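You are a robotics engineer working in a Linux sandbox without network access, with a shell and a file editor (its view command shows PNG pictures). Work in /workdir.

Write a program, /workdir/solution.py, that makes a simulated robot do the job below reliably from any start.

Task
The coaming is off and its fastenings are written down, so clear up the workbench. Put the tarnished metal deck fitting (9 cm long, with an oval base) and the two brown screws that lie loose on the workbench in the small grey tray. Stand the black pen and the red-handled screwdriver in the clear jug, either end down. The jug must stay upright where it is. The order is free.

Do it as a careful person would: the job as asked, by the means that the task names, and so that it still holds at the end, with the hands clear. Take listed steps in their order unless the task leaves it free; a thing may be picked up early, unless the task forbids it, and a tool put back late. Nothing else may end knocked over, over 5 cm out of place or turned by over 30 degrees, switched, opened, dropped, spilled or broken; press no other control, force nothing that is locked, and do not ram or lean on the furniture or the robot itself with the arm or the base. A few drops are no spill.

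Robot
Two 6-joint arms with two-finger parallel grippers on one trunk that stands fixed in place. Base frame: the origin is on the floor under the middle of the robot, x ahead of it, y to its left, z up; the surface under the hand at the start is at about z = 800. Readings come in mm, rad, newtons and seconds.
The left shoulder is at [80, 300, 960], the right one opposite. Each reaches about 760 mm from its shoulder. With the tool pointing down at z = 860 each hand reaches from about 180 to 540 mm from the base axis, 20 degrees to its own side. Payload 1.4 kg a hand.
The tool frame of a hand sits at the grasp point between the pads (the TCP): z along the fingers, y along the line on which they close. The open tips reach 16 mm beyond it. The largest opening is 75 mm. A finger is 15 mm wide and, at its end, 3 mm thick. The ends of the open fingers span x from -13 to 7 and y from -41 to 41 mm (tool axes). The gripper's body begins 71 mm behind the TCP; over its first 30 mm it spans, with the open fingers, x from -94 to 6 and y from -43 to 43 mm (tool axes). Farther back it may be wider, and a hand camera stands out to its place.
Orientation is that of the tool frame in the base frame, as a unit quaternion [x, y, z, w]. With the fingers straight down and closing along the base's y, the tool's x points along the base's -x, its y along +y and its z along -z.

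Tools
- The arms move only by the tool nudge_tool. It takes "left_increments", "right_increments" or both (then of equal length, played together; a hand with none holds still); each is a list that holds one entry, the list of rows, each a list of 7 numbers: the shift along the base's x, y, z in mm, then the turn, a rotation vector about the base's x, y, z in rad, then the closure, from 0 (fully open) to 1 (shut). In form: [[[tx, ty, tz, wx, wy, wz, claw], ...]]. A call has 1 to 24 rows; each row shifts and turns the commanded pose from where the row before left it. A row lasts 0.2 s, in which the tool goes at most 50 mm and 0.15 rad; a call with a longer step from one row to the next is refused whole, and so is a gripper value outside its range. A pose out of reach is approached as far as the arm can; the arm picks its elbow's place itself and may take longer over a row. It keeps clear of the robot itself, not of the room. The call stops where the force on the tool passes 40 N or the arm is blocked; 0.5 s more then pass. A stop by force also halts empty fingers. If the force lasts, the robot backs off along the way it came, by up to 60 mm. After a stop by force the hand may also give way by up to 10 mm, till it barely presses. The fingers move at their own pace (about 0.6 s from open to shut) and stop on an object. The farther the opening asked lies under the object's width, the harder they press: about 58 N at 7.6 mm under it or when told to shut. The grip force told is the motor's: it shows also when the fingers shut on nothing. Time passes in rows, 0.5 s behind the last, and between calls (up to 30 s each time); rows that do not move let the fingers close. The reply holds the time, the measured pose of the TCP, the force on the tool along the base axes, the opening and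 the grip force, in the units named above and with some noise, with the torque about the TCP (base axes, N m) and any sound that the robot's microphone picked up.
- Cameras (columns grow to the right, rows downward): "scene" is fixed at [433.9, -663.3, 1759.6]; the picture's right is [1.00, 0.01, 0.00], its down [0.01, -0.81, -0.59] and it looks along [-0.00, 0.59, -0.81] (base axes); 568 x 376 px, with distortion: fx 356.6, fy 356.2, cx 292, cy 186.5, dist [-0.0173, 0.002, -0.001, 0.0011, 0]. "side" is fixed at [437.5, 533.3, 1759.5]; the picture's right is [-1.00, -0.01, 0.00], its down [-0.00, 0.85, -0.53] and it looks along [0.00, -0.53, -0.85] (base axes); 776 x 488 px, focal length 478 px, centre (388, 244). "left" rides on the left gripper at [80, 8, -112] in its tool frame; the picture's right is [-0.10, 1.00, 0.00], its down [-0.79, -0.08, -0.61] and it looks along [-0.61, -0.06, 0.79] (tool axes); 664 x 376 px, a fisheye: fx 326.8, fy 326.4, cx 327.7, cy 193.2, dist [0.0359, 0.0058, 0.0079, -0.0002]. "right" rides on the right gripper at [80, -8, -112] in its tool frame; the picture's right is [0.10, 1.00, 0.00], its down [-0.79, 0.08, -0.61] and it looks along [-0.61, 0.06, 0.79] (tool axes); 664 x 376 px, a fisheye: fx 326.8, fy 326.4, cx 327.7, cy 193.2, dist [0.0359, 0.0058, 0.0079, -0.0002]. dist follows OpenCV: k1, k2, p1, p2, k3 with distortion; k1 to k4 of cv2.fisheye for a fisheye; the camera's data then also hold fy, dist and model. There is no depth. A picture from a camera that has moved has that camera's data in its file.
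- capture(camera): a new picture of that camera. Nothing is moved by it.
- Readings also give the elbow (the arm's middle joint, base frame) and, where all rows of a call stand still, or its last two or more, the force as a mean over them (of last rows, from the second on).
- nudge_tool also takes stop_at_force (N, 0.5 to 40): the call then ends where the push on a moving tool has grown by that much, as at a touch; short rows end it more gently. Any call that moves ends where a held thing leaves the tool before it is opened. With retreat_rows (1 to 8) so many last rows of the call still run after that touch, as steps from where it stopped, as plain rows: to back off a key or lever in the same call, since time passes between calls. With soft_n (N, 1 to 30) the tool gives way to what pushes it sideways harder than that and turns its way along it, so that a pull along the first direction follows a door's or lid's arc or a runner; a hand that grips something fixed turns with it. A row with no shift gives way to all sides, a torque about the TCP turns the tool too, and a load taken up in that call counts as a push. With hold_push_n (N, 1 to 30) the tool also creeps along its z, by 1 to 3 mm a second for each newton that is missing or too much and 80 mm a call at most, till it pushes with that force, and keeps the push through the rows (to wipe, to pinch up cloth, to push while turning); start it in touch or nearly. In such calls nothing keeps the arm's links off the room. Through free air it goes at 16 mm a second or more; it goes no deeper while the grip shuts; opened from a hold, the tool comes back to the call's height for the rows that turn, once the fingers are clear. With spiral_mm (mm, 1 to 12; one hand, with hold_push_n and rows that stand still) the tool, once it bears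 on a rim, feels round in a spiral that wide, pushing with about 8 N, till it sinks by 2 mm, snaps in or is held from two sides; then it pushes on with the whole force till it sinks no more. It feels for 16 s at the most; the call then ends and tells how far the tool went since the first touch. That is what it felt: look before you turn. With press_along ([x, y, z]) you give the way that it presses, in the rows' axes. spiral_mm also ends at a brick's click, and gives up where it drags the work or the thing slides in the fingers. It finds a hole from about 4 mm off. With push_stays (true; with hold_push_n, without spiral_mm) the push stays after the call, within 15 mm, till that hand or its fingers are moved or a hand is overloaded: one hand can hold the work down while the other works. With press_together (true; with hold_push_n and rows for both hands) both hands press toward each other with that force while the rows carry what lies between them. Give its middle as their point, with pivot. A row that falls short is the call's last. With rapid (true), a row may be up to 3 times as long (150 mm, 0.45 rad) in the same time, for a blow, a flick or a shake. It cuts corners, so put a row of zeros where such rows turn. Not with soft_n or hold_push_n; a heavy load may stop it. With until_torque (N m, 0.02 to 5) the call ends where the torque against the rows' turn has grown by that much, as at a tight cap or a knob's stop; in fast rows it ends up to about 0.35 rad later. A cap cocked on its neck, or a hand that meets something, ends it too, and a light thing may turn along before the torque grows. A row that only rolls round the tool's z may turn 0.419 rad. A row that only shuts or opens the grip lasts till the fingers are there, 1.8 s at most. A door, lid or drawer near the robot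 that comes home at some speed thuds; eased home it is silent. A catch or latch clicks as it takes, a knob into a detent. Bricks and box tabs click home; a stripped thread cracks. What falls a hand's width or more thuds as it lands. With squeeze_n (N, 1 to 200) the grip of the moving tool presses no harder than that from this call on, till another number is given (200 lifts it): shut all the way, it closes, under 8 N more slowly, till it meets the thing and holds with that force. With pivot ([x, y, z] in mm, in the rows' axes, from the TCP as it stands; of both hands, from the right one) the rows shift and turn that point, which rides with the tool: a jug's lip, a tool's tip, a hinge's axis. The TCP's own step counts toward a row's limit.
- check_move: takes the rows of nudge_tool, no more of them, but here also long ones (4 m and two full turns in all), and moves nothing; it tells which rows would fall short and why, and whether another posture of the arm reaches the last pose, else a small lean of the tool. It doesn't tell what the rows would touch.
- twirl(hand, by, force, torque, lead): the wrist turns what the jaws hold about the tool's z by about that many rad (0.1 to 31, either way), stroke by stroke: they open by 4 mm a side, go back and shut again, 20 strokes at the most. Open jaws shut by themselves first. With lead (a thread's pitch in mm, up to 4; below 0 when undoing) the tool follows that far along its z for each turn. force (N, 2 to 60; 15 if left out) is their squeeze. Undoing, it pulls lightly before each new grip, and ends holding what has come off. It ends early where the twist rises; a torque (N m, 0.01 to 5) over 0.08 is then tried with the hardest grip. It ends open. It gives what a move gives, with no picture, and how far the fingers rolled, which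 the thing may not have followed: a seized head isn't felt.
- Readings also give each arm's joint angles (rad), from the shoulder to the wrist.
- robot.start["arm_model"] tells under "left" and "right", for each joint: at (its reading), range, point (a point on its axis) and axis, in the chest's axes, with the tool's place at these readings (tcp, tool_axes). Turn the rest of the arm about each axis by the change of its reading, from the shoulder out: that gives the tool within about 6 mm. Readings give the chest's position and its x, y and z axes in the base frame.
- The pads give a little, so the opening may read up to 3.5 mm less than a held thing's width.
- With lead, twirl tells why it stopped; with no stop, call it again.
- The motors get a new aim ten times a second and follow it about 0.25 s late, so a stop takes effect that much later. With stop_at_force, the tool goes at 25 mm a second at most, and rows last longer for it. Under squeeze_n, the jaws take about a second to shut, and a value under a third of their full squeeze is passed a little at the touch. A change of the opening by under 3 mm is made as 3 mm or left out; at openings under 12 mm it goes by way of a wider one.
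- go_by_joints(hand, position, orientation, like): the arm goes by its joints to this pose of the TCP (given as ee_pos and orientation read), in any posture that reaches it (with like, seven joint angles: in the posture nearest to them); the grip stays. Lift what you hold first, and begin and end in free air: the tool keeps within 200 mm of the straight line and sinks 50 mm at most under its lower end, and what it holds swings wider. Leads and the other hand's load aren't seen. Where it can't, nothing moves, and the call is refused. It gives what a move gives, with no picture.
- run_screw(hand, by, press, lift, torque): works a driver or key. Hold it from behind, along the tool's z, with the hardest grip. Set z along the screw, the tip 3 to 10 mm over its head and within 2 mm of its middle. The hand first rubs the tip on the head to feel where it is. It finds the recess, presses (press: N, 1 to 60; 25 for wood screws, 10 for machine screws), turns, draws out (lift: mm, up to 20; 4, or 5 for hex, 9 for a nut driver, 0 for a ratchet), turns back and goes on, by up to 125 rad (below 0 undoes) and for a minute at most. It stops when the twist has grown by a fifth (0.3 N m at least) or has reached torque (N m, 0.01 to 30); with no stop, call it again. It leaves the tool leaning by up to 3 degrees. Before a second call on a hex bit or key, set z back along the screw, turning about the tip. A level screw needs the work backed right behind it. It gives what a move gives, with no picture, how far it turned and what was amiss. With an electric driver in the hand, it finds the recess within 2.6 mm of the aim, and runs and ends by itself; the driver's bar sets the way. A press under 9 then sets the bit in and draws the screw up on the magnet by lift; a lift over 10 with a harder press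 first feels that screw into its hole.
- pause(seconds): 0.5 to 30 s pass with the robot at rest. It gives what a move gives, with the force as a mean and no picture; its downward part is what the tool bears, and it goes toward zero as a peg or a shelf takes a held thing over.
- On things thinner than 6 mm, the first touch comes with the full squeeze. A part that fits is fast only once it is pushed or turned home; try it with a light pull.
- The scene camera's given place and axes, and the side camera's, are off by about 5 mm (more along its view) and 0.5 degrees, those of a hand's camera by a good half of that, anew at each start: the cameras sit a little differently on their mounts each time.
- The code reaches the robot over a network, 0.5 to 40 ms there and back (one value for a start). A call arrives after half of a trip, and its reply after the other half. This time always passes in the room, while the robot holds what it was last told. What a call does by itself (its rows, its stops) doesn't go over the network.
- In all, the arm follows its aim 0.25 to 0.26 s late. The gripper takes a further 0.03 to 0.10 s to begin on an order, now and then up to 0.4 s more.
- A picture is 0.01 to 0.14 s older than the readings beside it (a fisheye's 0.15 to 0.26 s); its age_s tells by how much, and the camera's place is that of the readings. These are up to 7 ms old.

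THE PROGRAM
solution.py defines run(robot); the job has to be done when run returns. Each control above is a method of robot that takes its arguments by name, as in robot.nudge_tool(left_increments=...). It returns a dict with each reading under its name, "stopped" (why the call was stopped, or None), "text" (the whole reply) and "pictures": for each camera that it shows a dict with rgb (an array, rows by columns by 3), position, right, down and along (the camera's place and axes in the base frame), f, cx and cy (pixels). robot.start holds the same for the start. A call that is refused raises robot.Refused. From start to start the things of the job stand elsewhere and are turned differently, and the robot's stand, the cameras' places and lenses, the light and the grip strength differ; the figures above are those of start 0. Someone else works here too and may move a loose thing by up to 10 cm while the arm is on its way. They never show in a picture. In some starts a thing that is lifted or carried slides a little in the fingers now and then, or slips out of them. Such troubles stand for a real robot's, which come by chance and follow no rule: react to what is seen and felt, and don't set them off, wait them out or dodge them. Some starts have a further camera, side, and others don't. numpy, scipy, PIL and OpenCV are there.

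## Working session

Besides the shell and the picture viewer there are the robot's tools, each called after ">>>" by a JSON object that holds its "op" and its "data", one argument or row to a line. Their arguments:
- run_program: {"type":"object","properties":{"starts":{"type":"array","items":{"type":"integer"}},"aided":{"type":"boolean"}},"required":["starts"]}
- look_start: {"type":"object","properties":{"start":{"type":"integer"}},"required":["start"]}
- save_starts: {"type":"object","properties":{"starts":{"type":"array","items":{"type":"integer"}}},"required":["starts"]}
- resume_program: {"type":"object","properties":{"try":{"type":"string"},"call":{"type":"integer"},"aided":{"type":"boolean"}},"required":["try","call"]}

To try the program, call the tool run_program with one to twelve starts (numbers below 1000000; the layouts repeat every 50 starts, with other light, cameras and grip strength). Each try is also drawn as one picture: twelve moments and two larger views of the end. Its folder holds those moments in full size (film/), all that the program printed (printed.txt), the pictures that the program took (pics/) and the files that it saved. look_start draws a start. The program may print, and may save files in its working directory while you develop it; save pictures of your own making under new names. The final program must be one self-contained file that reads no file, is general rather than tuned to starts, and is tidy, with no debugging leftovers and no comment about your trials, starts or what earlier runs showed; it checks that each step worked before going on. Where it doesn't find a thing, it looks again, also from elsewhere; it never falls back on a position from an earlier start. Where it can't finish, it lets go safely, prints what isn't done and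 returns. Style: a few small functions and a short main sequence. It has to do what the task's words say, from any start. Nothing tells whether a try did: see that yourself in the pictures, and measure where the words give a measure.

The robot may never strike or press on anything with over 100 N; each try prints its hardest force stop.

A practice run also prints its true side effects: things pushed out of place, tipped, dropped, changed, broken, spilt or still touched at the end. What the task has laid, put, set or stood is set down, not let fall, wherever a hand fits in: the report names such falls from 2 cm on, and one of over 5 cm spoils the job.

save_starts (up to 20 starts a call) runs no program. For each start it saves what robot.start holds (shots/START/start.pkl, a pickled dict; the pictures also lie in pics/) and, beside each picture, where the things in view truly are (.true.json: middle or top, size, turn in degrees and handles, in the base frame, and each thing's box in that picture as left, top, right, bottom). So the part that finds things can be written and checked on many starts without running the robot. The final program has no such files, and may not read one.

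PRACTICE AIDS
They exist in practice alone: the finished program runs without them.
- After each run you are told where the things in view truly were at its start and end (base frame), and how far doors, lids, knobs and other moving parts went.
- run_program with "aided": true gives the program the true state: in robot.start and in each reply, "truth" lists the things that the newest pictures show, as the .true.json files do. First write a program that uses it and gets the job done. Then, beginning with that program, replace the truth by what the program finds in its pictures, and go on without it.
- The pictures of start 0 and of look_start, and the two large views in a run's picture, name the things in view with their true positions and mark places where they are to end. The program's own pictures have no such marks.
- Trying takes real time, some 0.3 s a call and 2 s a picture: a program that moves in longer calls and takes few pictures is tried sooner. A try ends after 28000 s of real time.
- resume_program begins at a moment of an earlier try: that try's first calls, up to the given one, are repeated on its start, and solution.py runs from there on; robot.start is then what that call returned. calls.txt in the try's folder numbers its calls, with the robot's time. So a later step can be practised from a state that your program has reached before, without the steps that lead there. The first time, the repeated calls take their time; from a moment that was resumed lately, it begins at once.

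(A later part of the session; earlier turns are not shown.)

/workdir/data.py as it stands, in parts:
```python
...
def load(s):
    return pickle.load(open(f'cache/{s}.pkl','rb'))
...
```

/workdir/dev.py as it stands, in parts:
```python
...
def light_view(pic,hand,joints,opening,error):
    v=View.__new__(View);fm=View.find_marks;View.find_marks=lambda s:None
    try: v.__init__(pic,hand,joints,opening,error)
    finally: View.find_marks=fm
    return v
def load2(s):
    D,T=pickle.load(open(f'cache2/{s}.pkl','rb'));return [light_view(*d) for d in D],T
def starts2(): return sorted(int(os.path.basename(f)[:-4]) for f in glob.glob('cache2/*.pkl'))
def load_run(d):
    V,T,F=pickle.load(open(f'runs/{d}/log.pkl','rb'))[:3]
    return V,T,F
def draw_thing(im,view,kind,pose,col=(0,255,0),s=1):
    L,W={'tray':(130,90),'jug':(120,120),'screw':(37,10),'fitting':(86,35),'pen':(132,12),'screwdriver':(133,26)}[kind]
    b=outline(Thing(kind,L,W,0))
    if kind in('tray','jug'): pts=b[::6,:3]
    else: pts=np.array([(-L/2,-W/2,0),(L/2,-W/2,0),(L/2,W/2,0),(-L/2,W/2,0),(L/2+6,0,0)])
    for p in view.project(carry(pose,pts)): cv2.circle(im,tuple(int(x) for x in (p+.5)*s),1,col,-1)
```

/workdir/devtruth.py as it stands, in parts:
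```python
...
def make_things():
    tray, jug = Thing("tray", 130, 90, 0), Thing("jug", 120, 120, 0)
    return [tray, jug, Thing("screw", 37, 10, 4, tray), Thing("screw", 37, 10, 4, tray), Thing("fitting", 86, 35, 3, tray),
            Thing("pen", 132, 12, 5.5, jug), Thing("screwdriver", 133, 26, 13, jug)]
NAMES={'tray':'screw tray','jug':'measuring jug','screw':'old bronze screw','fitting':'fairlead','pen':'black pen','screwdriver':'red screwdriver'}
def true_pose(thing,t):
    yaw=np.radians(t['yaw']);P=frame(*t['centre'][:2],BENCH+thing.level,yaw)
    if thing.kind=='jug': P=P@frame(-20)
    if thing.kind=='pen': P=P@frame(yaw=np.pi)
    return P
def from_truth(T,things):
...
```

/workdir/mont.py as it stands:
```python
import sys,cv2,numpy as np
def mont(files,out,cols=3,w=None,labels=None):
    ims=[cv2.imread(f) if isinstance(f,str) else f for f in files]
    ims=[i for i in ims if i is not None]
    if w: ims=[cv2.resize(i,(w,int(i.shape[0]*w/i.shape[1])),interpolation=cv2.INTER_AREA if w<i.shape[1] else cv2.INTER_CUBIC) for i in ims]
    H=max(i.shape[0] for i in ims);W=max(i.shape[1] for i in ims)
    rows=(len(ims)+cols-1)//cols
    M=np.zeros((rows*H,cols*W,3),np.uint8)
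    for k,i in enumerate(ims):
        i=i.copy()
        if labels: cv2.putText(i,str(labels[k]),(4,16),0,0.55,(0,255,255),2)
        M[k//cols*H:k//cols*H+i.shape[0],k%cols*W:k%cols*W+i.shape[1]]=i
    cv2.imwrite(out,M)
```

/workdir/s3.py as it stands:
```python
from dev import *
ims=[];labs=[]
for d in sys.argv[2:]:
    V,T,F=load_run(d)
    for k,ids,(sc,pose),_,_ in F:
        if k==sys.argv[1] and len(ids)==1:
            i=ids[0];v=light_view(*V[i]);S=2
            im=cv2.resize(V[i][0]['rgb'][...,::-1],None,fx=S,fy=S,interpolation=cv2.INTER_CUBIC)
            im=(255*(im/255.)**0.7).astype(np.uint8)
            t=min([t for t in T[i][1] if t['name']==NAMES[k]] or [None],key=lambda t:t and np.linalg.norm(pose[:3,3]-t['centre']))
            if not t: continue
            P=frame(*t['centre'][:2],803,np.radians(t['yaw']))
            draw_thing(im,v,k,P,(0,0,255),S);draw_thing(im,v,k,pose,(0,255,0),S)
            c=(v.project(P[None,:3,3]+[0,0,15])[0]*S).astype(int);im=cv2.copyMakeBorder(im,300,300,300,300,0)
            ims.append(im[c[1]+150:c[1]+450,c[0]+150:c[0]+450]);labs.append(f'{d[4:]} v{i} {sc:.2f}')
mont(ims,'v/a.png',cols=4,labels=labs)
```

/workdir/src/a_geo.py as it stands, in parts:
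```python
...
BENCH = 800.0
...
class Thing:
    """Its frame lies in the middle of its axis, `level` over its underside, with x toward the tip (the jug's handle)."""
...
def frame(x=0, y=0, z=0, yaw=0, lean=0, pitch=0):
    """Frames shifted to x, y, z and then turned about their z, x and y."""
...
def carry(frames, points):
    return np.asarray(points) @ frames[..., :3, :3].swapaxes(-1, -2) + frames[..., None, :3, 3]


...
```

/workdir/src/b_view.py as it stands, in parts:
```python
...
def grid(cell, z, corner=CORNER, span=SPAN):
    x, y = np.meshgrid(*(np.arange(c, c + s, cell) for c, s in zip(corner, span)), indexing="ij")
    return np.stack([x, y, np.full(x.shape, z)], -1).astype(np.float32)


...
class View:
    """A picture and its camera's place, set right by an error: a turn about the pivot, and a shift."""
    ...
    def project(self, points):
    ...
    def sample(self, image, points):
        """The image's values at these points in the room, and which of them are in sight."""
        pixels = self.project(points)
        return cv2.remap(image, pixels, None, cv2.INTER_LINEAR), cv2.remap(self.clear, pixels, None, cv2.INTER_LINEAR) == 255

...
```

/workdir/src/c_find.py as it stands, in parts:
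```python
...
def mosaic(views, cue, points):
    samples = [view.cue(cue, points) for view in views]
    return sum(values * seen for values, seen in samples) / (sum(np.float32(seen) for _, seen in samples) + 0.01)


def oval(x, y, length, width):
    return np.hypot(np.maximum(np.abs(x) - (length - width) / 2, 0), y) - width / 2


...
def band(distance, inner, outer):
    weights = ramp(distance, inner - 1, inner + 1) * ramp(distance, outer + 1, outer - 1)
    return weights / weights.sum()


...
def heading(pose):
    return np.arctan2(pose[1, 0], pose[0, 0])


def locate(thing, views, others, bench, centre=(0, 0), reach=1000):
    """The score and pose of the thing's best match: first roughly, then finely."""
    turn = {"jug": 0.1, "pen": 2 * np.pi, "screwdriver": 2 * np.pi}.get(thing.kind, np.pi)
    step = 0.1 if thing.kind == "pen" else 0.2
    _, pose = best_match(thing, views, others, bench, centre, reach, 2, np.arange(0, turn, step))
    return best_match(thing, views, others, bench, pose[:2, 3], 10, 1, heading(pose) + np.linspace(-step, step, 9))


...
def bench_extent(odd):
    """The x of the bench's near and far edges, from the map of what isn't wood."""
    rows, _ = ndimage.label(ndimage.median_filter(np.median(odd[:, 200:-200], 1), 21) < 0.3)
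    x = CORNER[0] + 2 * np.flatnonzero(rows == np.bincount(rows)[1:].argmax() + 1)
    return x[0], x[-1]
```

```bash
cd /workdir; awk '$1>60 && $1<95' runs/011_start2/events.txt | cut -c1-140; echo; awk '$1>60 && $1<115' runs/011_start5/events.txt | cut -c1-140; echo; awk '$1>83 && $1<110' runs/012_start6/events.txt | cut -c1-140
```

```text
  72.9 find screw v12 0.72 (381,27|83) off(-2,-2,0) z805 reg 0.5deg 1.7mm
  72.9 plan_pick screw left (381,27,816|h-100 t2 l1) open 46 InTray [2.9, 10.2]
  81.8   touch high 0.4 miss [ 0.6 -1.2] [-0.  -0.2  0.3] Fz 5.3 w 45.8
  83.3   grip 0 -> w 0.0 f 41
  85.1   rose w 0.0 z 881
  85.1 TROUBLE pick the screw wasn't gripped
  85.1 plan_pick screw left (381,30,817|h-96 t11 l-1) open 48 InTray [3.6, 10.2]
  89.8    MOVED old bronze screw [312. -11. 805.] by 81
  89.8 find screw v13 0.14 (393,16|92) off(81,27,38) z805 reg 0.2deg 0.7mm
  89.8 TROUBLE inspect the screw isn't where it was
  89.8 plan_pick screw left (380,26,817|h-96 t-4 l2) open 45 InTray [2.8, 10.2]

  71.2 find screw v12 0.74 (542,142|112) off(-2,-4,-3) z805 reg 0.6deg 5.8mm
  71.2 plan_pick screw left (541,146,817|h-69 t18 l-1) open 45 InTray [4.0, 10.6]
  81.5   touch high -2.0 miss [ 1.7 -0. ] [-0.3 -0.1 -0.2] Fz 3.6 w 44.8
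  83.2   grip 0 -> w 3.5 f 60
  84.9   rose w 3.5 z 878
  84.9 plan_put InTray (553,308,821|h-46 t15 l1) 3.4 clear 17
  89.5    MOVED old bronze screw [602. 374. 964.] by 284
  89.5   held v13 screw w 3.5 true centre in planned frame [-3.  4. -5.]
  89.5 find tray v13 0.95 (574,281|132) off(-3,-1,1) z816 reg 0.7deg 7.2mm
  89.5 plan_put InTray (551,309,821|h-50 t13 l-1) 3.3 clear 17
  99.4   touch high -2.8 miss [1.6 0.6] [-0.2 -0.6 -0. ] Fz 5.0 w 3.5
 100.7   grip 18 -> w 17.6 f 0
 102.4   rose w 17.6 z 886
 102.4 plan_pick screw left (398,159,817|h55 t8 l1) open 42 InTray [5.2, 10.2]
 110.6    MOVED old bronze screw [553. 307. 809.] by 161
 110.6    MOVED old bronze screw [486. 163. 804.] by 60
 110.6 find screw v14 0.46 (482,148|138) off(-4,-15,25) z804 reg 0.3deg 0.4mm
 114.7 find screw v15 0.82 (479,155|112) off(-7,-8,-1) z804 reg 0.6deg 1.7mm
 114.7 plan_pick screw left (478,156,817|h-66 t4 l1) open 50 InTray [5.4, 10.2]

  83.6    MOVED old bronze screw [456. 378. 970.] by 256
  83.6   held v13 screw w 3.6 true centre in planned frame [-1. -4. -5.]
  83.6 find tray v13 0.99 (466,286|158) off(1,0,2) z816 reg 0.7deg 3.2mm
  83.6 plan_put InTray (434,301,820|h-23 t9 l1) 2.9 clear 17
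  91.2   touch high 3.9 miss [ 1.8 -0.3] [ 0.1  0.1 -0. ] Fz 5.3 w 3.6
  91.2    MOVED old bronze screw [436. 301. 809.] by 118
  91.2   landed screw true-est [-2.  1. -2.] z 809.0 tilt 10
  93.0   grip 18 -> w 17.6 f 0
  94.7   rose w 17.6 z 890
  94.7 plan_pick screw left (448,185,817|h62 t6 l2) open 50 InTray [6.0, 10.2]
 102.1    MOVED old bronze screw [396. 220. 804.] by 61
 102.1 find screw v14 0.81 (400,222|77) off(4,2,2) z804 reg 0.1deg 0.7mm
 105.3 find screw v15 0.69 (398,222|77) off(2,2,2) z804 reg 0.5deg 1.5mm
 105.3 plan_pick screw left (397,218,817|h74 t16 l-1) open 48 InTray [6.8, 10.2]
```

```bash
cd /workdir; python3 s3.py fitting 011_start0 011_start3 011_start4 011_start5 011_start6 012_start4 012_start6 012_start7 012_start9; grep -h "find fitting" runs/01[12]_*/events.txt | grep reg | cut -c8-80 | head -30
```

```text
find fitting v17 0.53 (639,194|43) off(-5,-5,2) z820 reg 0.7deg 1.3mm
find fitting v18 0.50 (609,34|86) off(-8,4,-8) z820 reg 0.5deg 2.6mm
find fitting v16 0.52 (621,157|89) off(-33,20,-64) z820 reg 0.4deg 1.7mm
find fitting v17 0.53 (637,141|143) off(-17,4,-10) z820 reg 0.4deg 0.7mm
find fitting v18 0.50 (641,138|149) off(-13,1,-4) z820 reg 0.3deg 3.6mm
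find fitting v16 0.74 (694,212|69) off(-10,2,20) z820 reg 0.3deg 5.3mm
find fitting v17 0.49 (670,215|100) off(-34,5,51) z820 reg 0.2deg 2.7mm
find fitting v18 0.74 (694,209|66) off(-10,-1,17) z820 reg 0.4deg 2.2mm
find fitting v19 0.72 (682,213|69) off(-22,3,20) z820 reg 0.3deg 2.0mm
find fitting v17 0.39 (622,113|103) off(-41,-8,66) z820 reg 0.8deg 2.8mm
find fitting v18 0.56 (652,117|34) off(-11,-4,-3) z820 reg 0.4deg 2.3mm
find fitting v19 0.72 (653,117|37) off(-10,-4,0) z820 reg 0.6deg 1.8mm
find fitting v16 0.66 (710,163|40) off(-2,-1,-3) z820 reg 0.7deg 4.3mm
find fitting v17 0.62 (709,163|40) off(-3,-1,-3) z820 reg 0.2deg 1.0mm
find fitting v18 0.68 (710,164|40) off(-2,0,-3) z820 reg 0.1deg 0.7mm
find fitting v19 0.62 (709,164|40) off(-3,0,-3) z820 reg 0.3deg 1.7mm
find fitting v35 0.62 (709,164|40) off(-3,0,-3) z820 reg 0.0deg 0.2mm
find fitting v36 0.69 (710,164|40) off(-2,0,-3) z820 reg 0.3deg 1.9mm
find fitting v37 0.66 (710,164|40) off(-2,0,-3) z820 reg 0.2deg 1.7mm
find fitting v38 0.62 (708,164|43) off(-4,0,-0) z820 reg 0.3deg 2.2mm
find fitting v17 0.72 (512,142|95) off(-6,-1,-0) z820 reg 0.8deg 5.3mm
find fitting v16 0.39 (608,152|86) off(-64,6,-16) z820 reg 0.9deg 6.8mm
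find fitting v17 0.55 (665,145|115) off(-7,-1,13) z820 reg 0.2deg 0.9mm
find fitting v18 0.42 (659,150|100) off(-13,4,-2) z820 reg 0.4deg 1.4mm
find fitting v16 0.86 (707,208|34) off(3,-2,-15) z820 reg 0.8deg 5.4mm
find fitting v17 0.86 (447,448|112) off(0,3,1) z820 reg 0.8deg 4.1mm
find fitting v17 0.77 (709,164|37) off(-3,0,-6) z820 reg 0.5deg 5.1mm
find fitting v18 0.81 (442,-1|103) off(3,-1,-1) z820 reg 1.0deg 3.7mm
find fitting v16 0.60 (512,145|92) off(-6,2,-3) z820 reg 0.3deg 6.5mm
find fitting v16 0.57 (673,153|86) off(1,7,-16) z820 reg 0.8deg 6.5mmTraceback (most recent call last):
  File "/workdir/s3.py", line 4, in <module>
    V,T,F=load_run(d)
          ~~~~~~~~^^^
  File "/workdir/dev.py", line 20, in load_run
    V,T,F=pickle.load(open(f'runs/{d}/log.pkl','rb'))[:3]
                      ~~~~^^^^^^^^^^^^^^^^^^^^^^^^^^
FileNotFoundError: [Errno 2] No such file or directory: 'runs/011_start4/log.pkl'
```

View /workdir/v/a.png

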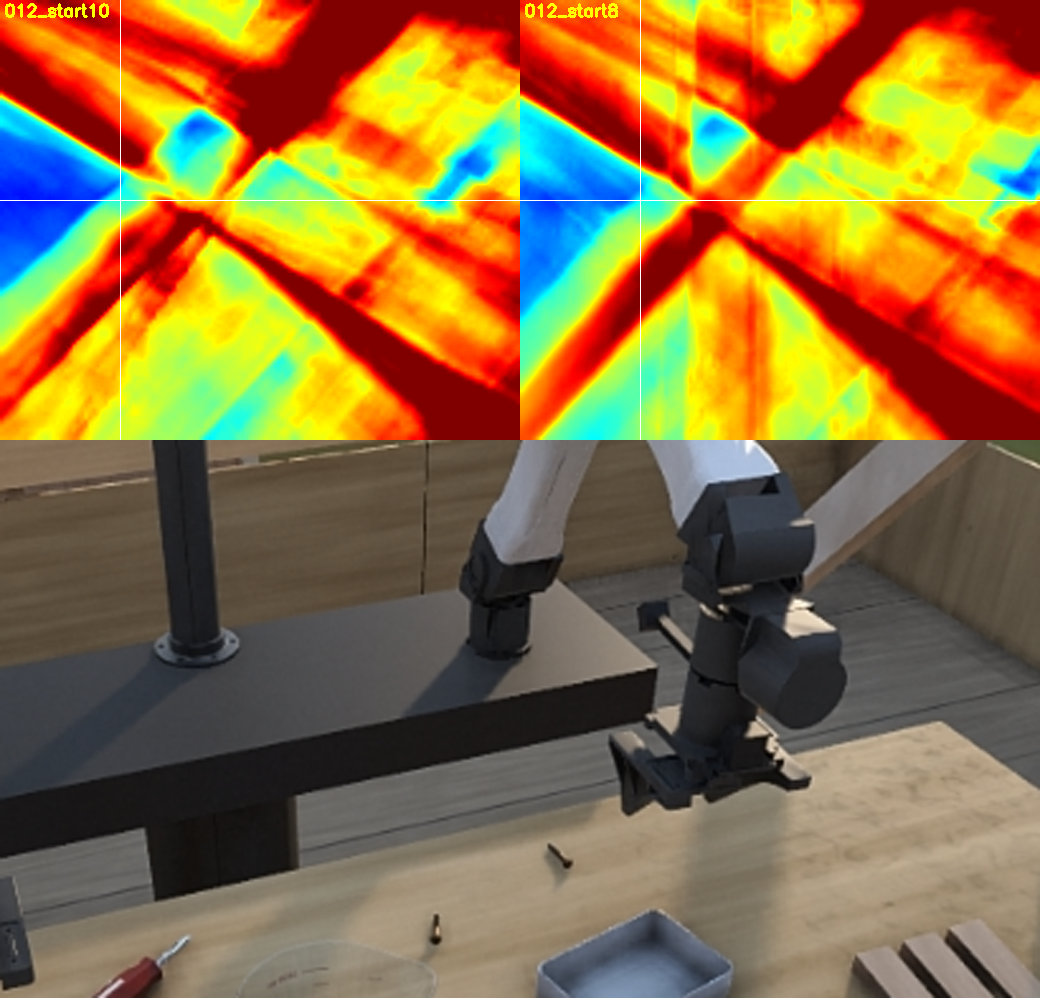

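```bash
cd /workdir; cat > t25.py <<'EOF'
# re-run the current detector on logged close views; crops to v/a.png
from dev import *
kind=sys.argv[1];ims=[];labs=[];E=[]
proto={t.kind:t for t in make_things()}
runs=[os.path.basename(os.path.dirname(f)) for p in sys.argv[2:] for f in sorted(glob.glob(f'runs/{p}/log.pkl'))]
for d in runs:
    V,T,F=load_run(d)
    bench=None
    for k,ids,(sc0,pose0),others,a in F:
        if len(ids)>1 and bench is None:
            vs=[light_view(*V[i]) for i in ids];n,f=bench_extent(mosaic(vs,'odd',grid(2,BENCH+5)));bench=[(n,-600),(f,600)]
        if k!=kind or len(ids)>1: continue
        i=ids[0];v=light_view(*V[i])
        c=[t for t in T[i][1] or [] if t['name']==NAMES[k] and t['centre'][2]<880]
        if not c: continue
        t=min(c,key=lambda t:np.linalg.norm(pose0[:3,3]-t['centre']));th=proto[k]
        P=true_pose(th,t)
        if k=='jug': P=P@frame(4)
        oth=[Thing(proto[n].kind,proto[n].length,proto[n].width,proto[n].level,pose=p) for n,p in others]
        sc,pose=locate(th,[v],oth,bench,a[1] if len(a)==3 else pose0[:2,3],20 if k=='jug' else 125)
        per=360 if k in('pen','screwdriver') else 180
        e=carry(np.linalg.inv(P),[pose[:3,3]])[0][:2];da=(k!='jug')*((np.degrees(heading(pose)-heading(P))+per/2)%per-per/2)
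        E.append((sc,*e,da));S=2 if k in('fitting','screw') else 1.2
        im=cv2.resize(V[i][0]['rgb'][...,::-1],None,fx=S,fy=S,interpolation=cv2.INTER_CUBIC);im=(255*(im/255.)**0.7).astype(np.uint8)
        draw_thing(im,v,k,P,(0,0,255),S);draw_thing(im,v,k,pose,(0,255,0),S)
        c=(v.project(P[None,:3,3]+[0,0,15+50*(k=='jug')])[0]*S).astype(int).clip(0,[im.shape[1],im.shape[0]]);im=cv2.copyMakeBorder(im,300,300,300,300,0)
        ims.append(im[c[1]+170:c[1]+430,c[0]+170:c[0]+430]);labs.append(f'{d[1:3]}_{d[9:]} v{i} {sc:.2f} ({e[0]:.0f},{e[1]:.0f},{da:.0f})')
E=np.array(E);print(len(E),'score min/med',E[:,0].min().round(2),np.median(E[:,0]).round(2),'abs med',np.median(np.abs(E[:,1:]),0),'p90',np.percentile(np.abs(E[:,1:]),90,0),'max',np.abs(E[:,1:]).max(0))
bad=np.argsort(-(np.hypot(E[:,1],E[:,2])+np.minimum(np.abs(E[:,3]),np.abs(180-np.abs(E[:,3]))+3)/2))[:15]
mont([ims[i] for i in bad],'v/a.png',cols=5,labels=[labs[i] for i in bad])
EOF
python3 t25.py fitting '009*' '01[012]*'
```

```text
24 score min/med 0.5 0.66 abs med [5.97 3.11 5.69] p90 [10.47  5.56 23.46] max [27.04 15.94 51.81]
```

View /workdir/v/a.png

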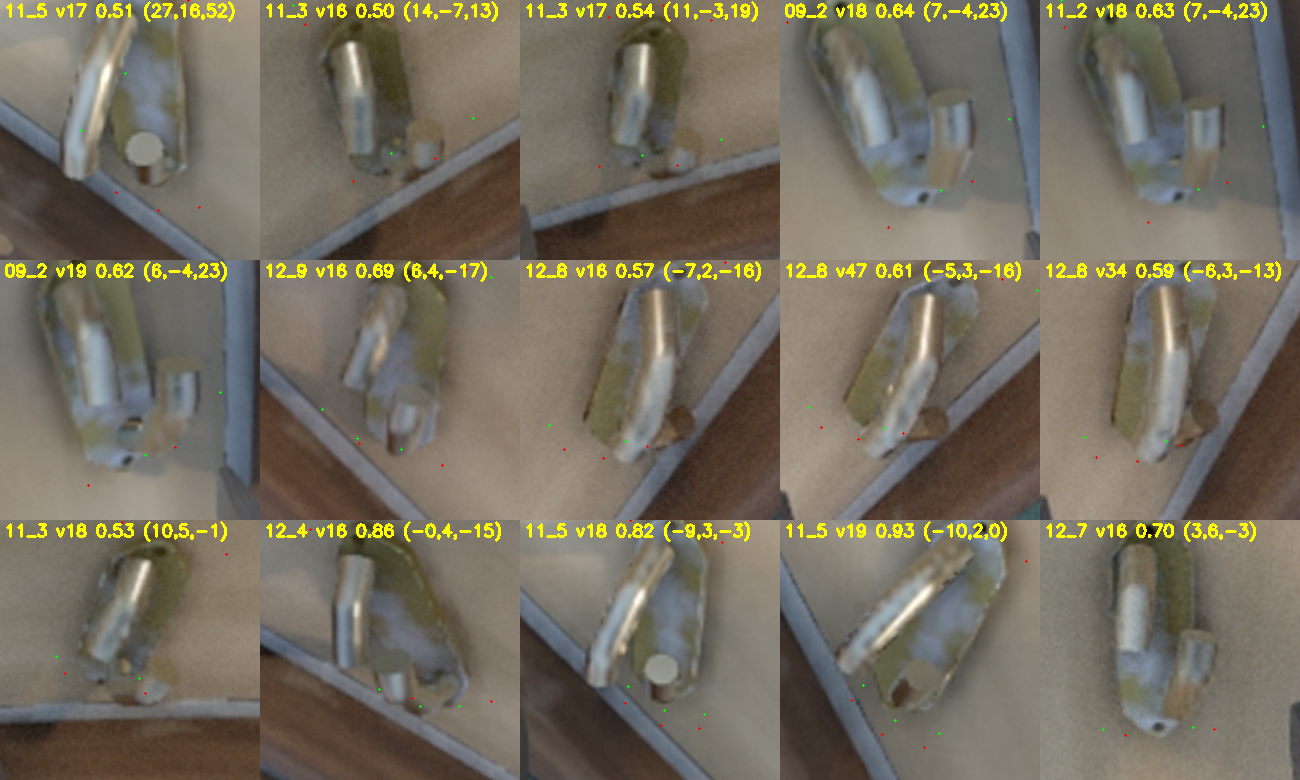

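```bash
cd /workdir; cat > fitdata.py <<'EOF'
from dev import *
def close_views(kind,pats=('009*','01*','02*')):
    out=[];th={t.kind:t for t in make_things()}[kind]
    for f in sorted(f for p in pats for f in glob.glob(f'runs/{p}/log.pkl')):
        d=os.path.basename(os.path.dirname(f));V,T,F=load_run(d);bench=None
        for k,ids,(sc0,pose0),others,a in F:
            if len(ids)>1 and bench is None:
                vs=[light_view(*V[i]) for i in ids];n,fa=bench_extent(mosaic(vs,'odd',grid(2,BENCH+5)));bench=[(n,-600),(fa,600)]
            if k!=kind or len(ids)>1: continue
            i=ids[0];c=[t for t in T[i][1] or [] if t['name']==NAMES[k] and t['centre'][2]<880]
            if not c: continue
            t=min(c,key=lambda t:np.linalg.norm(pose0[:3,3]-t['centre']))
            out.append(dict(tag=f'{d[1:3]}_{d[9:]} v{i}',view=V[i],truth=t,pose=true_pose(th,t),bench=bench,others=others,centre=a[1] if len(a)==3 else pose0[:2,3]))
    return out
if __name__=='__main__':
    for k in sys.argv[1:]:
        D=close_views(k);pickle.dump(D,open(f'cache2/close_{k}.pk','wb'));print(k,len(D),D[0]['truth'])
EOF
python3 fitdata.py fitting; cat > t26.py <<'EOF'
from dev import *
D=pickle.load(open('cache2/close_fitting.pk','rb'));ims=[];labs=[]
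for d in D[::2][:12]:
    v=light_view(*d['view']);P=d['pose']
    g=carry(P,grid(0.4,0,(-50,-64),(100,128)).reshape(-1,3)).reshape(250,320,3).astype(np.float32)
    im=v.sample(d['view'][0]['rgb'],g)[0][...,::-1].transpose(1,0,2)[::-1].copy();im=(255*(im/255.)**0.7).astype(np.uint8)
    for x in range(-40,41,10):
        for y in range(-60,61,10): cv2.circle(im,(int((x+50)/.4),319-int((y+64)/.4)),1 if x or y else 3,(0,255,0),-1)
    e=carry(np.linalg.inv(P),[v.eye])[0];ims.append(im);labs.append('%s %d,%d,%d'%(d['tag'],*e))
mont(ims,'v/a.png',cols=6,labels=labs)
EOF
python3 t26.py
```

```text
fitting 24 {'name': 'fairlead', 'centre': [644.0, 199.0, 820.0], 'size': [86.0, 35.0, 47.0], 'yaw': -139.0, 'tilt': 3, 'foot_top_z': [796.0, 845.0]}
```

View /workdir/v/a.png

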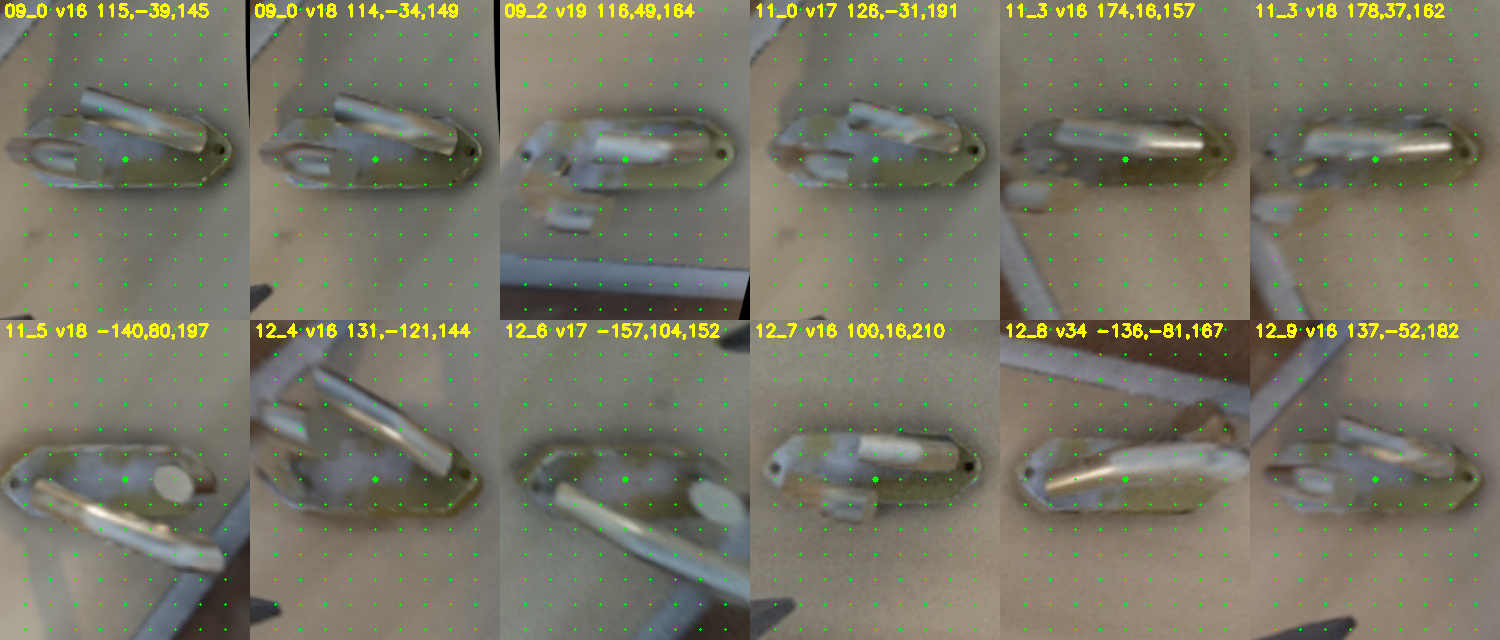

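```bash
cd /workdir; cat > t27.py <<'EOF'
# experiments on the fitting's pattern
from dev import *
D=pickle.load(open('cache2/close_fitting.pk','rb'))
proto={t.kind:t for t in make_things()};th=proto['fitting']
for d in D: d['v']=[light_view(*d['view'])];d['reach']=125
S=[]
for s in starts2():
    V,T=load2(s);things=make_things();from_truth(T,things);n,f=bench_extent(mosaic(V,'odd',grid(2,BENCH+5)))
    S.append(dict(tag=str(s),v=V,pose=things[4].pose,bench=[(n,-600),(f,600)],others=[(t.kind,t.pose) for t in things if t.kind not in('fitting','screw')],centre=things[4].pose[:2,3],reach=40))
_cue=View.cue;PAR={}
def cue(self,name,points):
    if name not in('edge0','edge45'): return _cue(self,name,points)
    colours,seen=self.sample(self.smooth,points);cell=abs(points[1,0,0]-points[0,0,0])
    L=cv2.GaussianBlur(np.log(colours+np.float32(8)),(0,0),PAR['blur']/cell)
    gx,gy=np.gradient(L,cell,axis=(0,1));g=gx+1j*gy
    c=(g*g).sum(-1)/((np.abs(g)**2).sum(-1)+PAR['c']**2)
    return np.float32(c.real if name=='edge0' else c.imag),seen
View.cue=cue
def pattern(thing,x,y):
    edge=np.maximum(np.abs(y)-14,0.7*(np.abs(x)+np.abs(y)-46));edge=np.maximum(edge,np.abs(x)-43)
    gx,gy=np.gradient(edge);n=(gx+1j*gy)**2;n=n/(np.abs(n)+1e-6)*band(edge,-1.5,1.5)
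    p=PAR
    return [("odd",4,p['a']*band(edge,-18,0)-p['b']*band(edge,1,10)-p['d']*band(edge,15,35)),("olive",4,p['o']*band(edge,-18,0)),
            ("odd",24,p['h']*band(oval(x,y,50,30),-15,0)),('edge0',3,p['e']*n.real),('edge45',3,p['e']*n.imag)]
def test(data,show=False):
    E=[]
    for d in data:
        oth=[Thing(proto[n].kind,proto[n].length,proto[n].width,proto[n].level,pose=p) for n,p in d['others']]
        sc,pose=locate(th,d['v'],oth,d['bench'],d['centre'],d['reach']);P=d['pose']@frame(-1,2)
        E.append((sc,*carry(np.linalg.inv(P),[pose[:3,3]])[0][:2],(np.degrees(heading(pose)-heading(P))+90)%180-90))
        if show: print(d['tag'],np.round(E[-1],2))
    E=np.array(E);A=np.abs(E[:,1:]);return 'sc %.2f/%.2f'%(E[:,0].min(),np.median(E[:,0])),np.median(A,0).round(1),np.percentile(A,90,0).round(1),A.max(0).round()
base=dict(a=.8,b=.5,d=.5,o=.5,h=.2,e=0,blur=1,c=.03)
if __name__=='__main__':
  for a in sys.argv[1:]:
    PAR.clear();PAR.update(base);PAR.update(eval('dict(%s)'%a));print(a,*test(D),'|',*test(S),flush=True)
EOF
export OMP_NUM_THREADS=1 OPENBLAS_NUM_THREADS=1; python3 t27.py e=0 e=1 e=2 'e=2,c=.015' > o1.txt & python3 t27.py 'e=2,c=.06' 'e=4' 'e=2,h=0' 'e=2,blur=0.5' > o2.txt; wait; cat o1.txt o2.txt
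```

```text
e=0 sc 0.50/0.66 [6.2 1.3 5.7] [11.5  6.5 23.5] [28. 14. 52.] | sc 0.43/0.63 [5.5 2.8 2.9] [9.  4.6 8.4] [ 9.  9. 12.]
e=1 sc 0.50/0.66 [6.2 1.3 5.7] [11.5  6.5 23.5] [28. 14. 52.] | sc 0.43/0.63 [5.5 2.8 2.9] [9.  4.6 8.4] [ 9.  9. 12.]
e=2 sc 0.50/0.66 [6.2 1.3 5.7] [11.5  6.5 23.5] [28. 14. 52.] | sc 0.43/0.63 [5.5 2.8 2.9] [9.  4.6 8.4] [ 9.  9. 12.]
e=2,c=.015 sc 0.50/0.66 [6.2 1.3 5.7] [11.5  6.5 23.5] [28. 14. 52.] | sc 0.43/0.63 [5.5 2.8 2.9] [9.  4.6 8.4] [ 9.  9. 12.]
e=2,c=.06 sc 0.50/0.66 [6.2 1.3 5.7] [11.5  6.5 23.5] [28. 14. 52.] | sc 0.43/0.63 [5.5 2.8 2.9] [9.  4.6 8.4] [ 9.  9. 12.]
e=4 sc 0.50/0.66 [6.2 1.3 5.7] [11.5  6.5 23.5] [28. 14. 52.] | sc 0.43/0.63 [5.5 2.8 2.9] [9.  4.6 8.4] [ 9.  9. 12.]
e=2,h=0 sc 0.50/0.66 [6.2 1.3 5.7] [11.5  6.5 23.5] [28. 14. 52.] | sc 0.43/0.63 [5.5 2.8 2.9] [9.  4.6 8.4] [ 9.  9. 12.]
e=2,blur=0.5 sc 0.50/0.66 [6.2 1.3 5.7] [11.5  6.5 23.5] [28. 14. 52.] | sc 0.43/0.63 [5.5 2.8 2.9] [9.  4.6 8.4] [ 9.  9. 12.]
```

```bash
cd /workdir; sed -i 's/^def test(data/import dev;dev.pattern=pattern\ndef test(data/' t27.py
export OMP_NUM_THREADS=1 OPENBLAS_NUM_THREADS=1; python3 t27.py e=0 e=1 e=2 'e=2,c=.015' > o1.txt & python3 t27.py 'e=2,c=.06' 'e=4' 'e=2,h=0' 'e=2,blur=0.5' > o2.txt; wait; cat o1.txt o2.txt
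```

```text
e=0 sc 0.53/0.68 [ 7.9  6.1 18. ] [15.  10.9 26.5] [26. 15. 52.] | sc 0.44/0.65 [6.2 4.  3.5] [10.8  6.9 11.4] [13. 12. 13.]
e=1 sc 0.91/1.15 [5.4 3.7 2.8] [8.7 6.3 6.5] [13.  7. 10.] | sc 0.77/1.04 [3.8 2.9 0.8] [7.9 3.9 3.6] [8. 4. 6.]
e=2 sc 1.40/1.70 [4.6 3.2 3. ] [8.6 6.1 6.4] [13.  8.  7.] | sc 1.10/1.48 [3.8 2.7 0.8] [6.5 3.8 3.6] [7. 4. 6.]
e=2,c=.015 sc 1.49/1.80 [4.3 3.8 3. ] [8.8 6.3 6.2] [13.  8.  7.] | sc 1.21/1.58 [3.8 2.9 0.8] [7.2 3.9 3.6] [8. 4. 6.]
e=2,c=.06 sc 1.22/1.47 [5.4 2.7 2.7] [8.5 5.7 6.5] [9. 7. 7.] | sc 0.89/1.28 [3.3 2.3 0.8] [6.4 4.2 2.6] [7. 4. 4.]
e=4 sc 2.37/2.81 [4.3 3.2 3.2] [8.7 6.1 6.4] [13.  8.  7.] | sc 1.69/2.36 [3.3 2.2 0.7] [6.2 3.8 1.7] [7. 4. 6.]
e=2,h=0 sc 1.26/1.55 [4.8 2.8 3. ] [8.6 6.1 6.4] [13.  8.  7.] | sc 0.99/1.38 [3.8 2.7 0.8] [6.6 3.9 3.6] [8. 4. 6.]
e=2,blur=0.5 sc 1.47/1.68 [4.3 2.8 3.1] [8.5 6.1 6.4] [13.  8. 10.] | sc 1.09/1.48 [3.8 2.9 0.8] [6.6 3.8 3.6] [7. 4. 6.]
```

```bash
cd /workdir; cat > t28.py <<'EOF'
from t27 import *
PAR.update(base);PAR.update(e=2,c=.05)
for data in (D,S):
  for d in data:
    oth=[Thing(proto[n].kind,proto[n].length,proto[n].width,proto[n].level,pose=p) for n,p in d['others']]
    sc,pose=locate(th,d['v'],oth,d['bench'],d['centre'],d['reach']);P=d['pose']
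    sc2=locate(th,d['v'],oth+[Thing('fitting',86+40,70,3,pose=P)],d['bench'],d['centre'],125 if data is D else 1000)[0]
    print(d['tag'],'%.2f/%.2f'%(sc,sc2),'own',carry(np.linalg.inv(P),[pose[:3,3]])[0][:2].round(),'base',(pose-P)[:2,3].round(),round((np.degrees(heading(pose)-heading(P))+90)%180-90),end=' ; ')
  print()
EOF
python3 t28.py | tr -s ' ' | sed 's/\. / /g; s/\.\]/]/g'
```

```text
09_0 v16 1.93/0.69 own [3 4] base [ 0 -5] -7 ; 09_0 v17 1.78/0.62 own [1 2] base [ 0 -2] -4 ; 09_0 v18 1.83/0.66 own [4 3] base [-1 -5] -7 ; 09_2 v18 1.51/0.45 own [4 7] base [-7 4] -2 ; 09_2 v19 1.42/0.45 own [6 3] base [-3 6] 3 ; 09_2 v20 1.56/0.44 own [4 6] base [-6 4] -5 ; 11_0 v17 1.28/0.40 own [7 2] base [-4 -6] -1 ; 11_2 v18 1.46/0.41 own [5 8] base [-8 4] -2 ; 11_3 v16 1.44/0.57 own [4 2] base [-5 0] 5 ; 11_3 v17 1.46/0.58 own [1 3] base [-2 -2] 2 ; 11_3 v18 1.45/0.69 own [7 0] base [-6 3] 7 ; 11_5 v17 1.33/0.86 own [-10 4] base [-10 -3] 0 ; 11_5 v18 1.65/0.70 own [-10 5] base [-11 -2] 3 ; 11_5 v19 1.71/0.92 own [-10 1] base [-9 -5] -3 ; 12_4 v16 1.60/1.08 own [ 2 -4] base [-4 1] 3 ; 12_4 v17 1.80/0.56 own [-4 -0] base [-2 4] -2 ; 12_6 v17 1.67/0.49 own [-7 5] base [-8 -1] 3 ; 12_6 v18 1.79/0.44 own [3 5] base [ 6 -2] -1 ; 12_7 v16 1.60/0.83 own [5 9] base [-9 4] -6 ; 12_8 v16 1.41/0.79 own [-4 -2] base [-3 3] 1 ; 12_8 v34 1.54/0.81 own [-5 -3] base [-4 4] 1 ; 12_8 v47 1.45/0.84 own [-5 -4] base [-5 4] 1 ; 12_9 v16 1.42/0.74 own [ 5 -3] base [-6 -1] 6 ; 12_9 v17 1.70/0.61 own [3 5] base [ 3 -5] -6 ; 
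50 1.34/0.71 own [2 4] base [ 1 -4] -4 ; 52 1.33/0.57 own [1 5] base [-5 1] 1 ; 53 1.47/0.60 own [1 4] base [-3 -3] 2 ; 54 1.48/0.67 own [ 6 -2] base [-5 -3] 0 ; 56 1.67/0.59 own [-1 1] base [-2 0] 0 ; 58 0.94/0.53 own [ 6 -2] base [-1 -6] -2 ; 61 1.04/0.60 own [ 4 -1] base [ 2 -4] -2 ; 62 1.34/0.58 own [ 5 -0] base [-1 -5] -6 ; 63 1.11/0.54 own [3 1] base [-1 -3] 0 ; 64 1.49/0.56 own [ 3 -2] base [-3 -2] 0 ; 66 1.52/0.68 own [1 2] base [2 0] -1 ; 69 1.01/0.74 own [2 3] base [-3 3] 0 ; 
```

```bash
cd /workdir; cat > t29.py <<'EOF'
from t27 import *
for a in sys.argv[1:]:
  PAR.update(base);PAR.update(e=2,c=.05);PAR.update(eval('dict(%s)'%a));out=[a]
  for data in (D[::2],S):
    E=[]
    for d in data:
      oth=[Thing(proto[n].kind,proto[n].length,proto[n].width,proto[n].level,pose=p) for n,p in d['others']]
      sc,pose=locate(th,d['v'],oth,d['bench'],d['centre'],d['reach']);P=d['pose']@frame(2,2)
      sc2,p2=locate(th,d['v'],oth+[Thing('fitting',86+80,110,3,pose=P)],d['bench'],d['centre'],1000 if data is S else 125)
      E.append((sc,sc2,np.linalg.norm((pose-P)[:2,3]),abs((np.degrees(heading(pose)-heading(P))+90)%180-90)))
    E=np.array(E);out+=['true',np.sort(E[:,0])[[0,1,len(E)//2]].round(2),'false',np.sort(E[:,1])[[len(E)//2,-2,-1]].round(2),'err',E[:,2:].max(0).round()]
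  print(*out,flush=True)
EOF
export OMP_NUM_THREADS=1 OPENBLAS_NUM_THREADS=1; python3 t29.py e=1 'e=1,o=.8' 'e=1,b=.8,d=.8' > o1.txt & python3 t29.py 'e=2' 'e=1,b=.3,d=1' 'e=1,o=.2,d=1,h=.4' > o2.txt; wait; cat o1.txt o2.txt
```

```text
e=1 true [0.87 0.91 1.14] false [0.43 0.52 0.68] err [17. 26.] true [0.69 0.72 0.98] false [0.4 0.5 0.5] err [7. 4.]
e=1,o=.8 true [0.85 0.98 1.19] false [0.41 0.59 0.64] err [17. 26.] true [0.71 0.76 1.07] false [0.41 0.55 0.55] err [7. 6.]
e=1,b=.8,d=.8 true [0.56 0.63 1.01] false [0.32 0.49 0.53] err [17. 28.] true [0.61 0.64 0.88] false [0.37 0.49 0.5 ] err [9. 4.]
e=2 true [1.28 1.42 1.6 ] false [0.69 0.83 1.08] err [12.  7.] true [0.94 1.01 1.34] false [0.6  0.71 0.74] err [6. 6.]
e=1,b=.3,d=1 true [0.87 0.93 1.16] false [0.4  0.5  0.63] err [12. 10.] true [0.72 0.75 1.02] false [0.38 0.5  0.5 ] err [6. 4.]
e=1,o=.2,d=1,h=.4 true [0.84 0.9  1.16] false [0.51 0.65 0.77] err [12. 21.] true [0.72 0.78 1.01] false [0.51 0.58 0.64] err [7. 2.]
```

```bash
cd /workdir; python3 fitdata.py jug pen screw screwdriver tray | cut -c1-200; cat > t26.py <<'EOF'
from dev import *
D=pickle.load(open('cache2/close_jug.pk','rb'));ims=[];labs=[]
D=[d for d in D if d['truth']['centre'][2]==872]
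for d in D[::2][:8]:
  for z in (3,145):
    v=light_view(*d['view']);P=frame(*(d['pose']@frame(4))[:3,3])
    g=carry(P,grid(0.8,z,(-100,-100),(200,200)).reshape(-1,3)).reshape(250,250,3).astype(np.float32)
    im=v.sample(d['view'][0]['rgb'],g)[0][...,::-1].transpose(1,0,2)[::-1].copy();im=(255*(im/255.)**0.8).astype(np.uint8)
    for a in np.arange(0,6.28,.2): r=45 if z<50 else 60;cv2.circle(im,(int((r*np.cos(a)+100)/.8),249-int((r*np.sin(a)+100)/.8)),1,(0,255,0),-1)
    e=carry(np.linalg.inv(P),[v.eye])[0];ims.append(im);labs.append('%s %d,%d,%d'%(d['tag'],*e))
mont(ims,'v/a.png',cols=6,labels=labs)
EOF
python3 t26.py
```

```text
jug 31 {'name': 'measuring jug', 'centre': [609.0, -3.0, 872.0], 'size': [173.0, 120.0, 145.0], 'yaw': 96.0, 'tilt': 0, 'foot_top_z': [800.0, 945.0], 'handles': [[601.0, 76.0, 880.0]]}
pen 31 {'name': 'black pen', 'centre': [584.0, -155.0, 806.0], 'size': [132.0, 14.0, 11.0], 'yaw': 165.0, 'tilt': 0, 'foot_top_z': [800.0, 811.0]}
screw 34 {'name': 'old bronze screw', 'centre': [432.0, 45.0, 805.0], 'size': [37.0, 10.0, 10.0], 'yaw': 44.0, 'tilt': 0, 'foot_top_z': [799.0, 810.0]}
screwdriver 19 {'name': 'red screwdriver', 'centre': [463.0, -376.0, 813.0], 'size': [133.0, 26.0, 26.0], 'yaw': -88.0, 'tilt': 0, 'foot_top_z': [800.0, 826.0]}
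tray 34 {'name': 'screw tray', 'centre': [431.0, 309.0, 816.0], 'size': [130.0, 90.0, 32.0], 'yaw': 89.0, 'tilt': 0, 'foot_top_z': [800.0, 832.0]}
```

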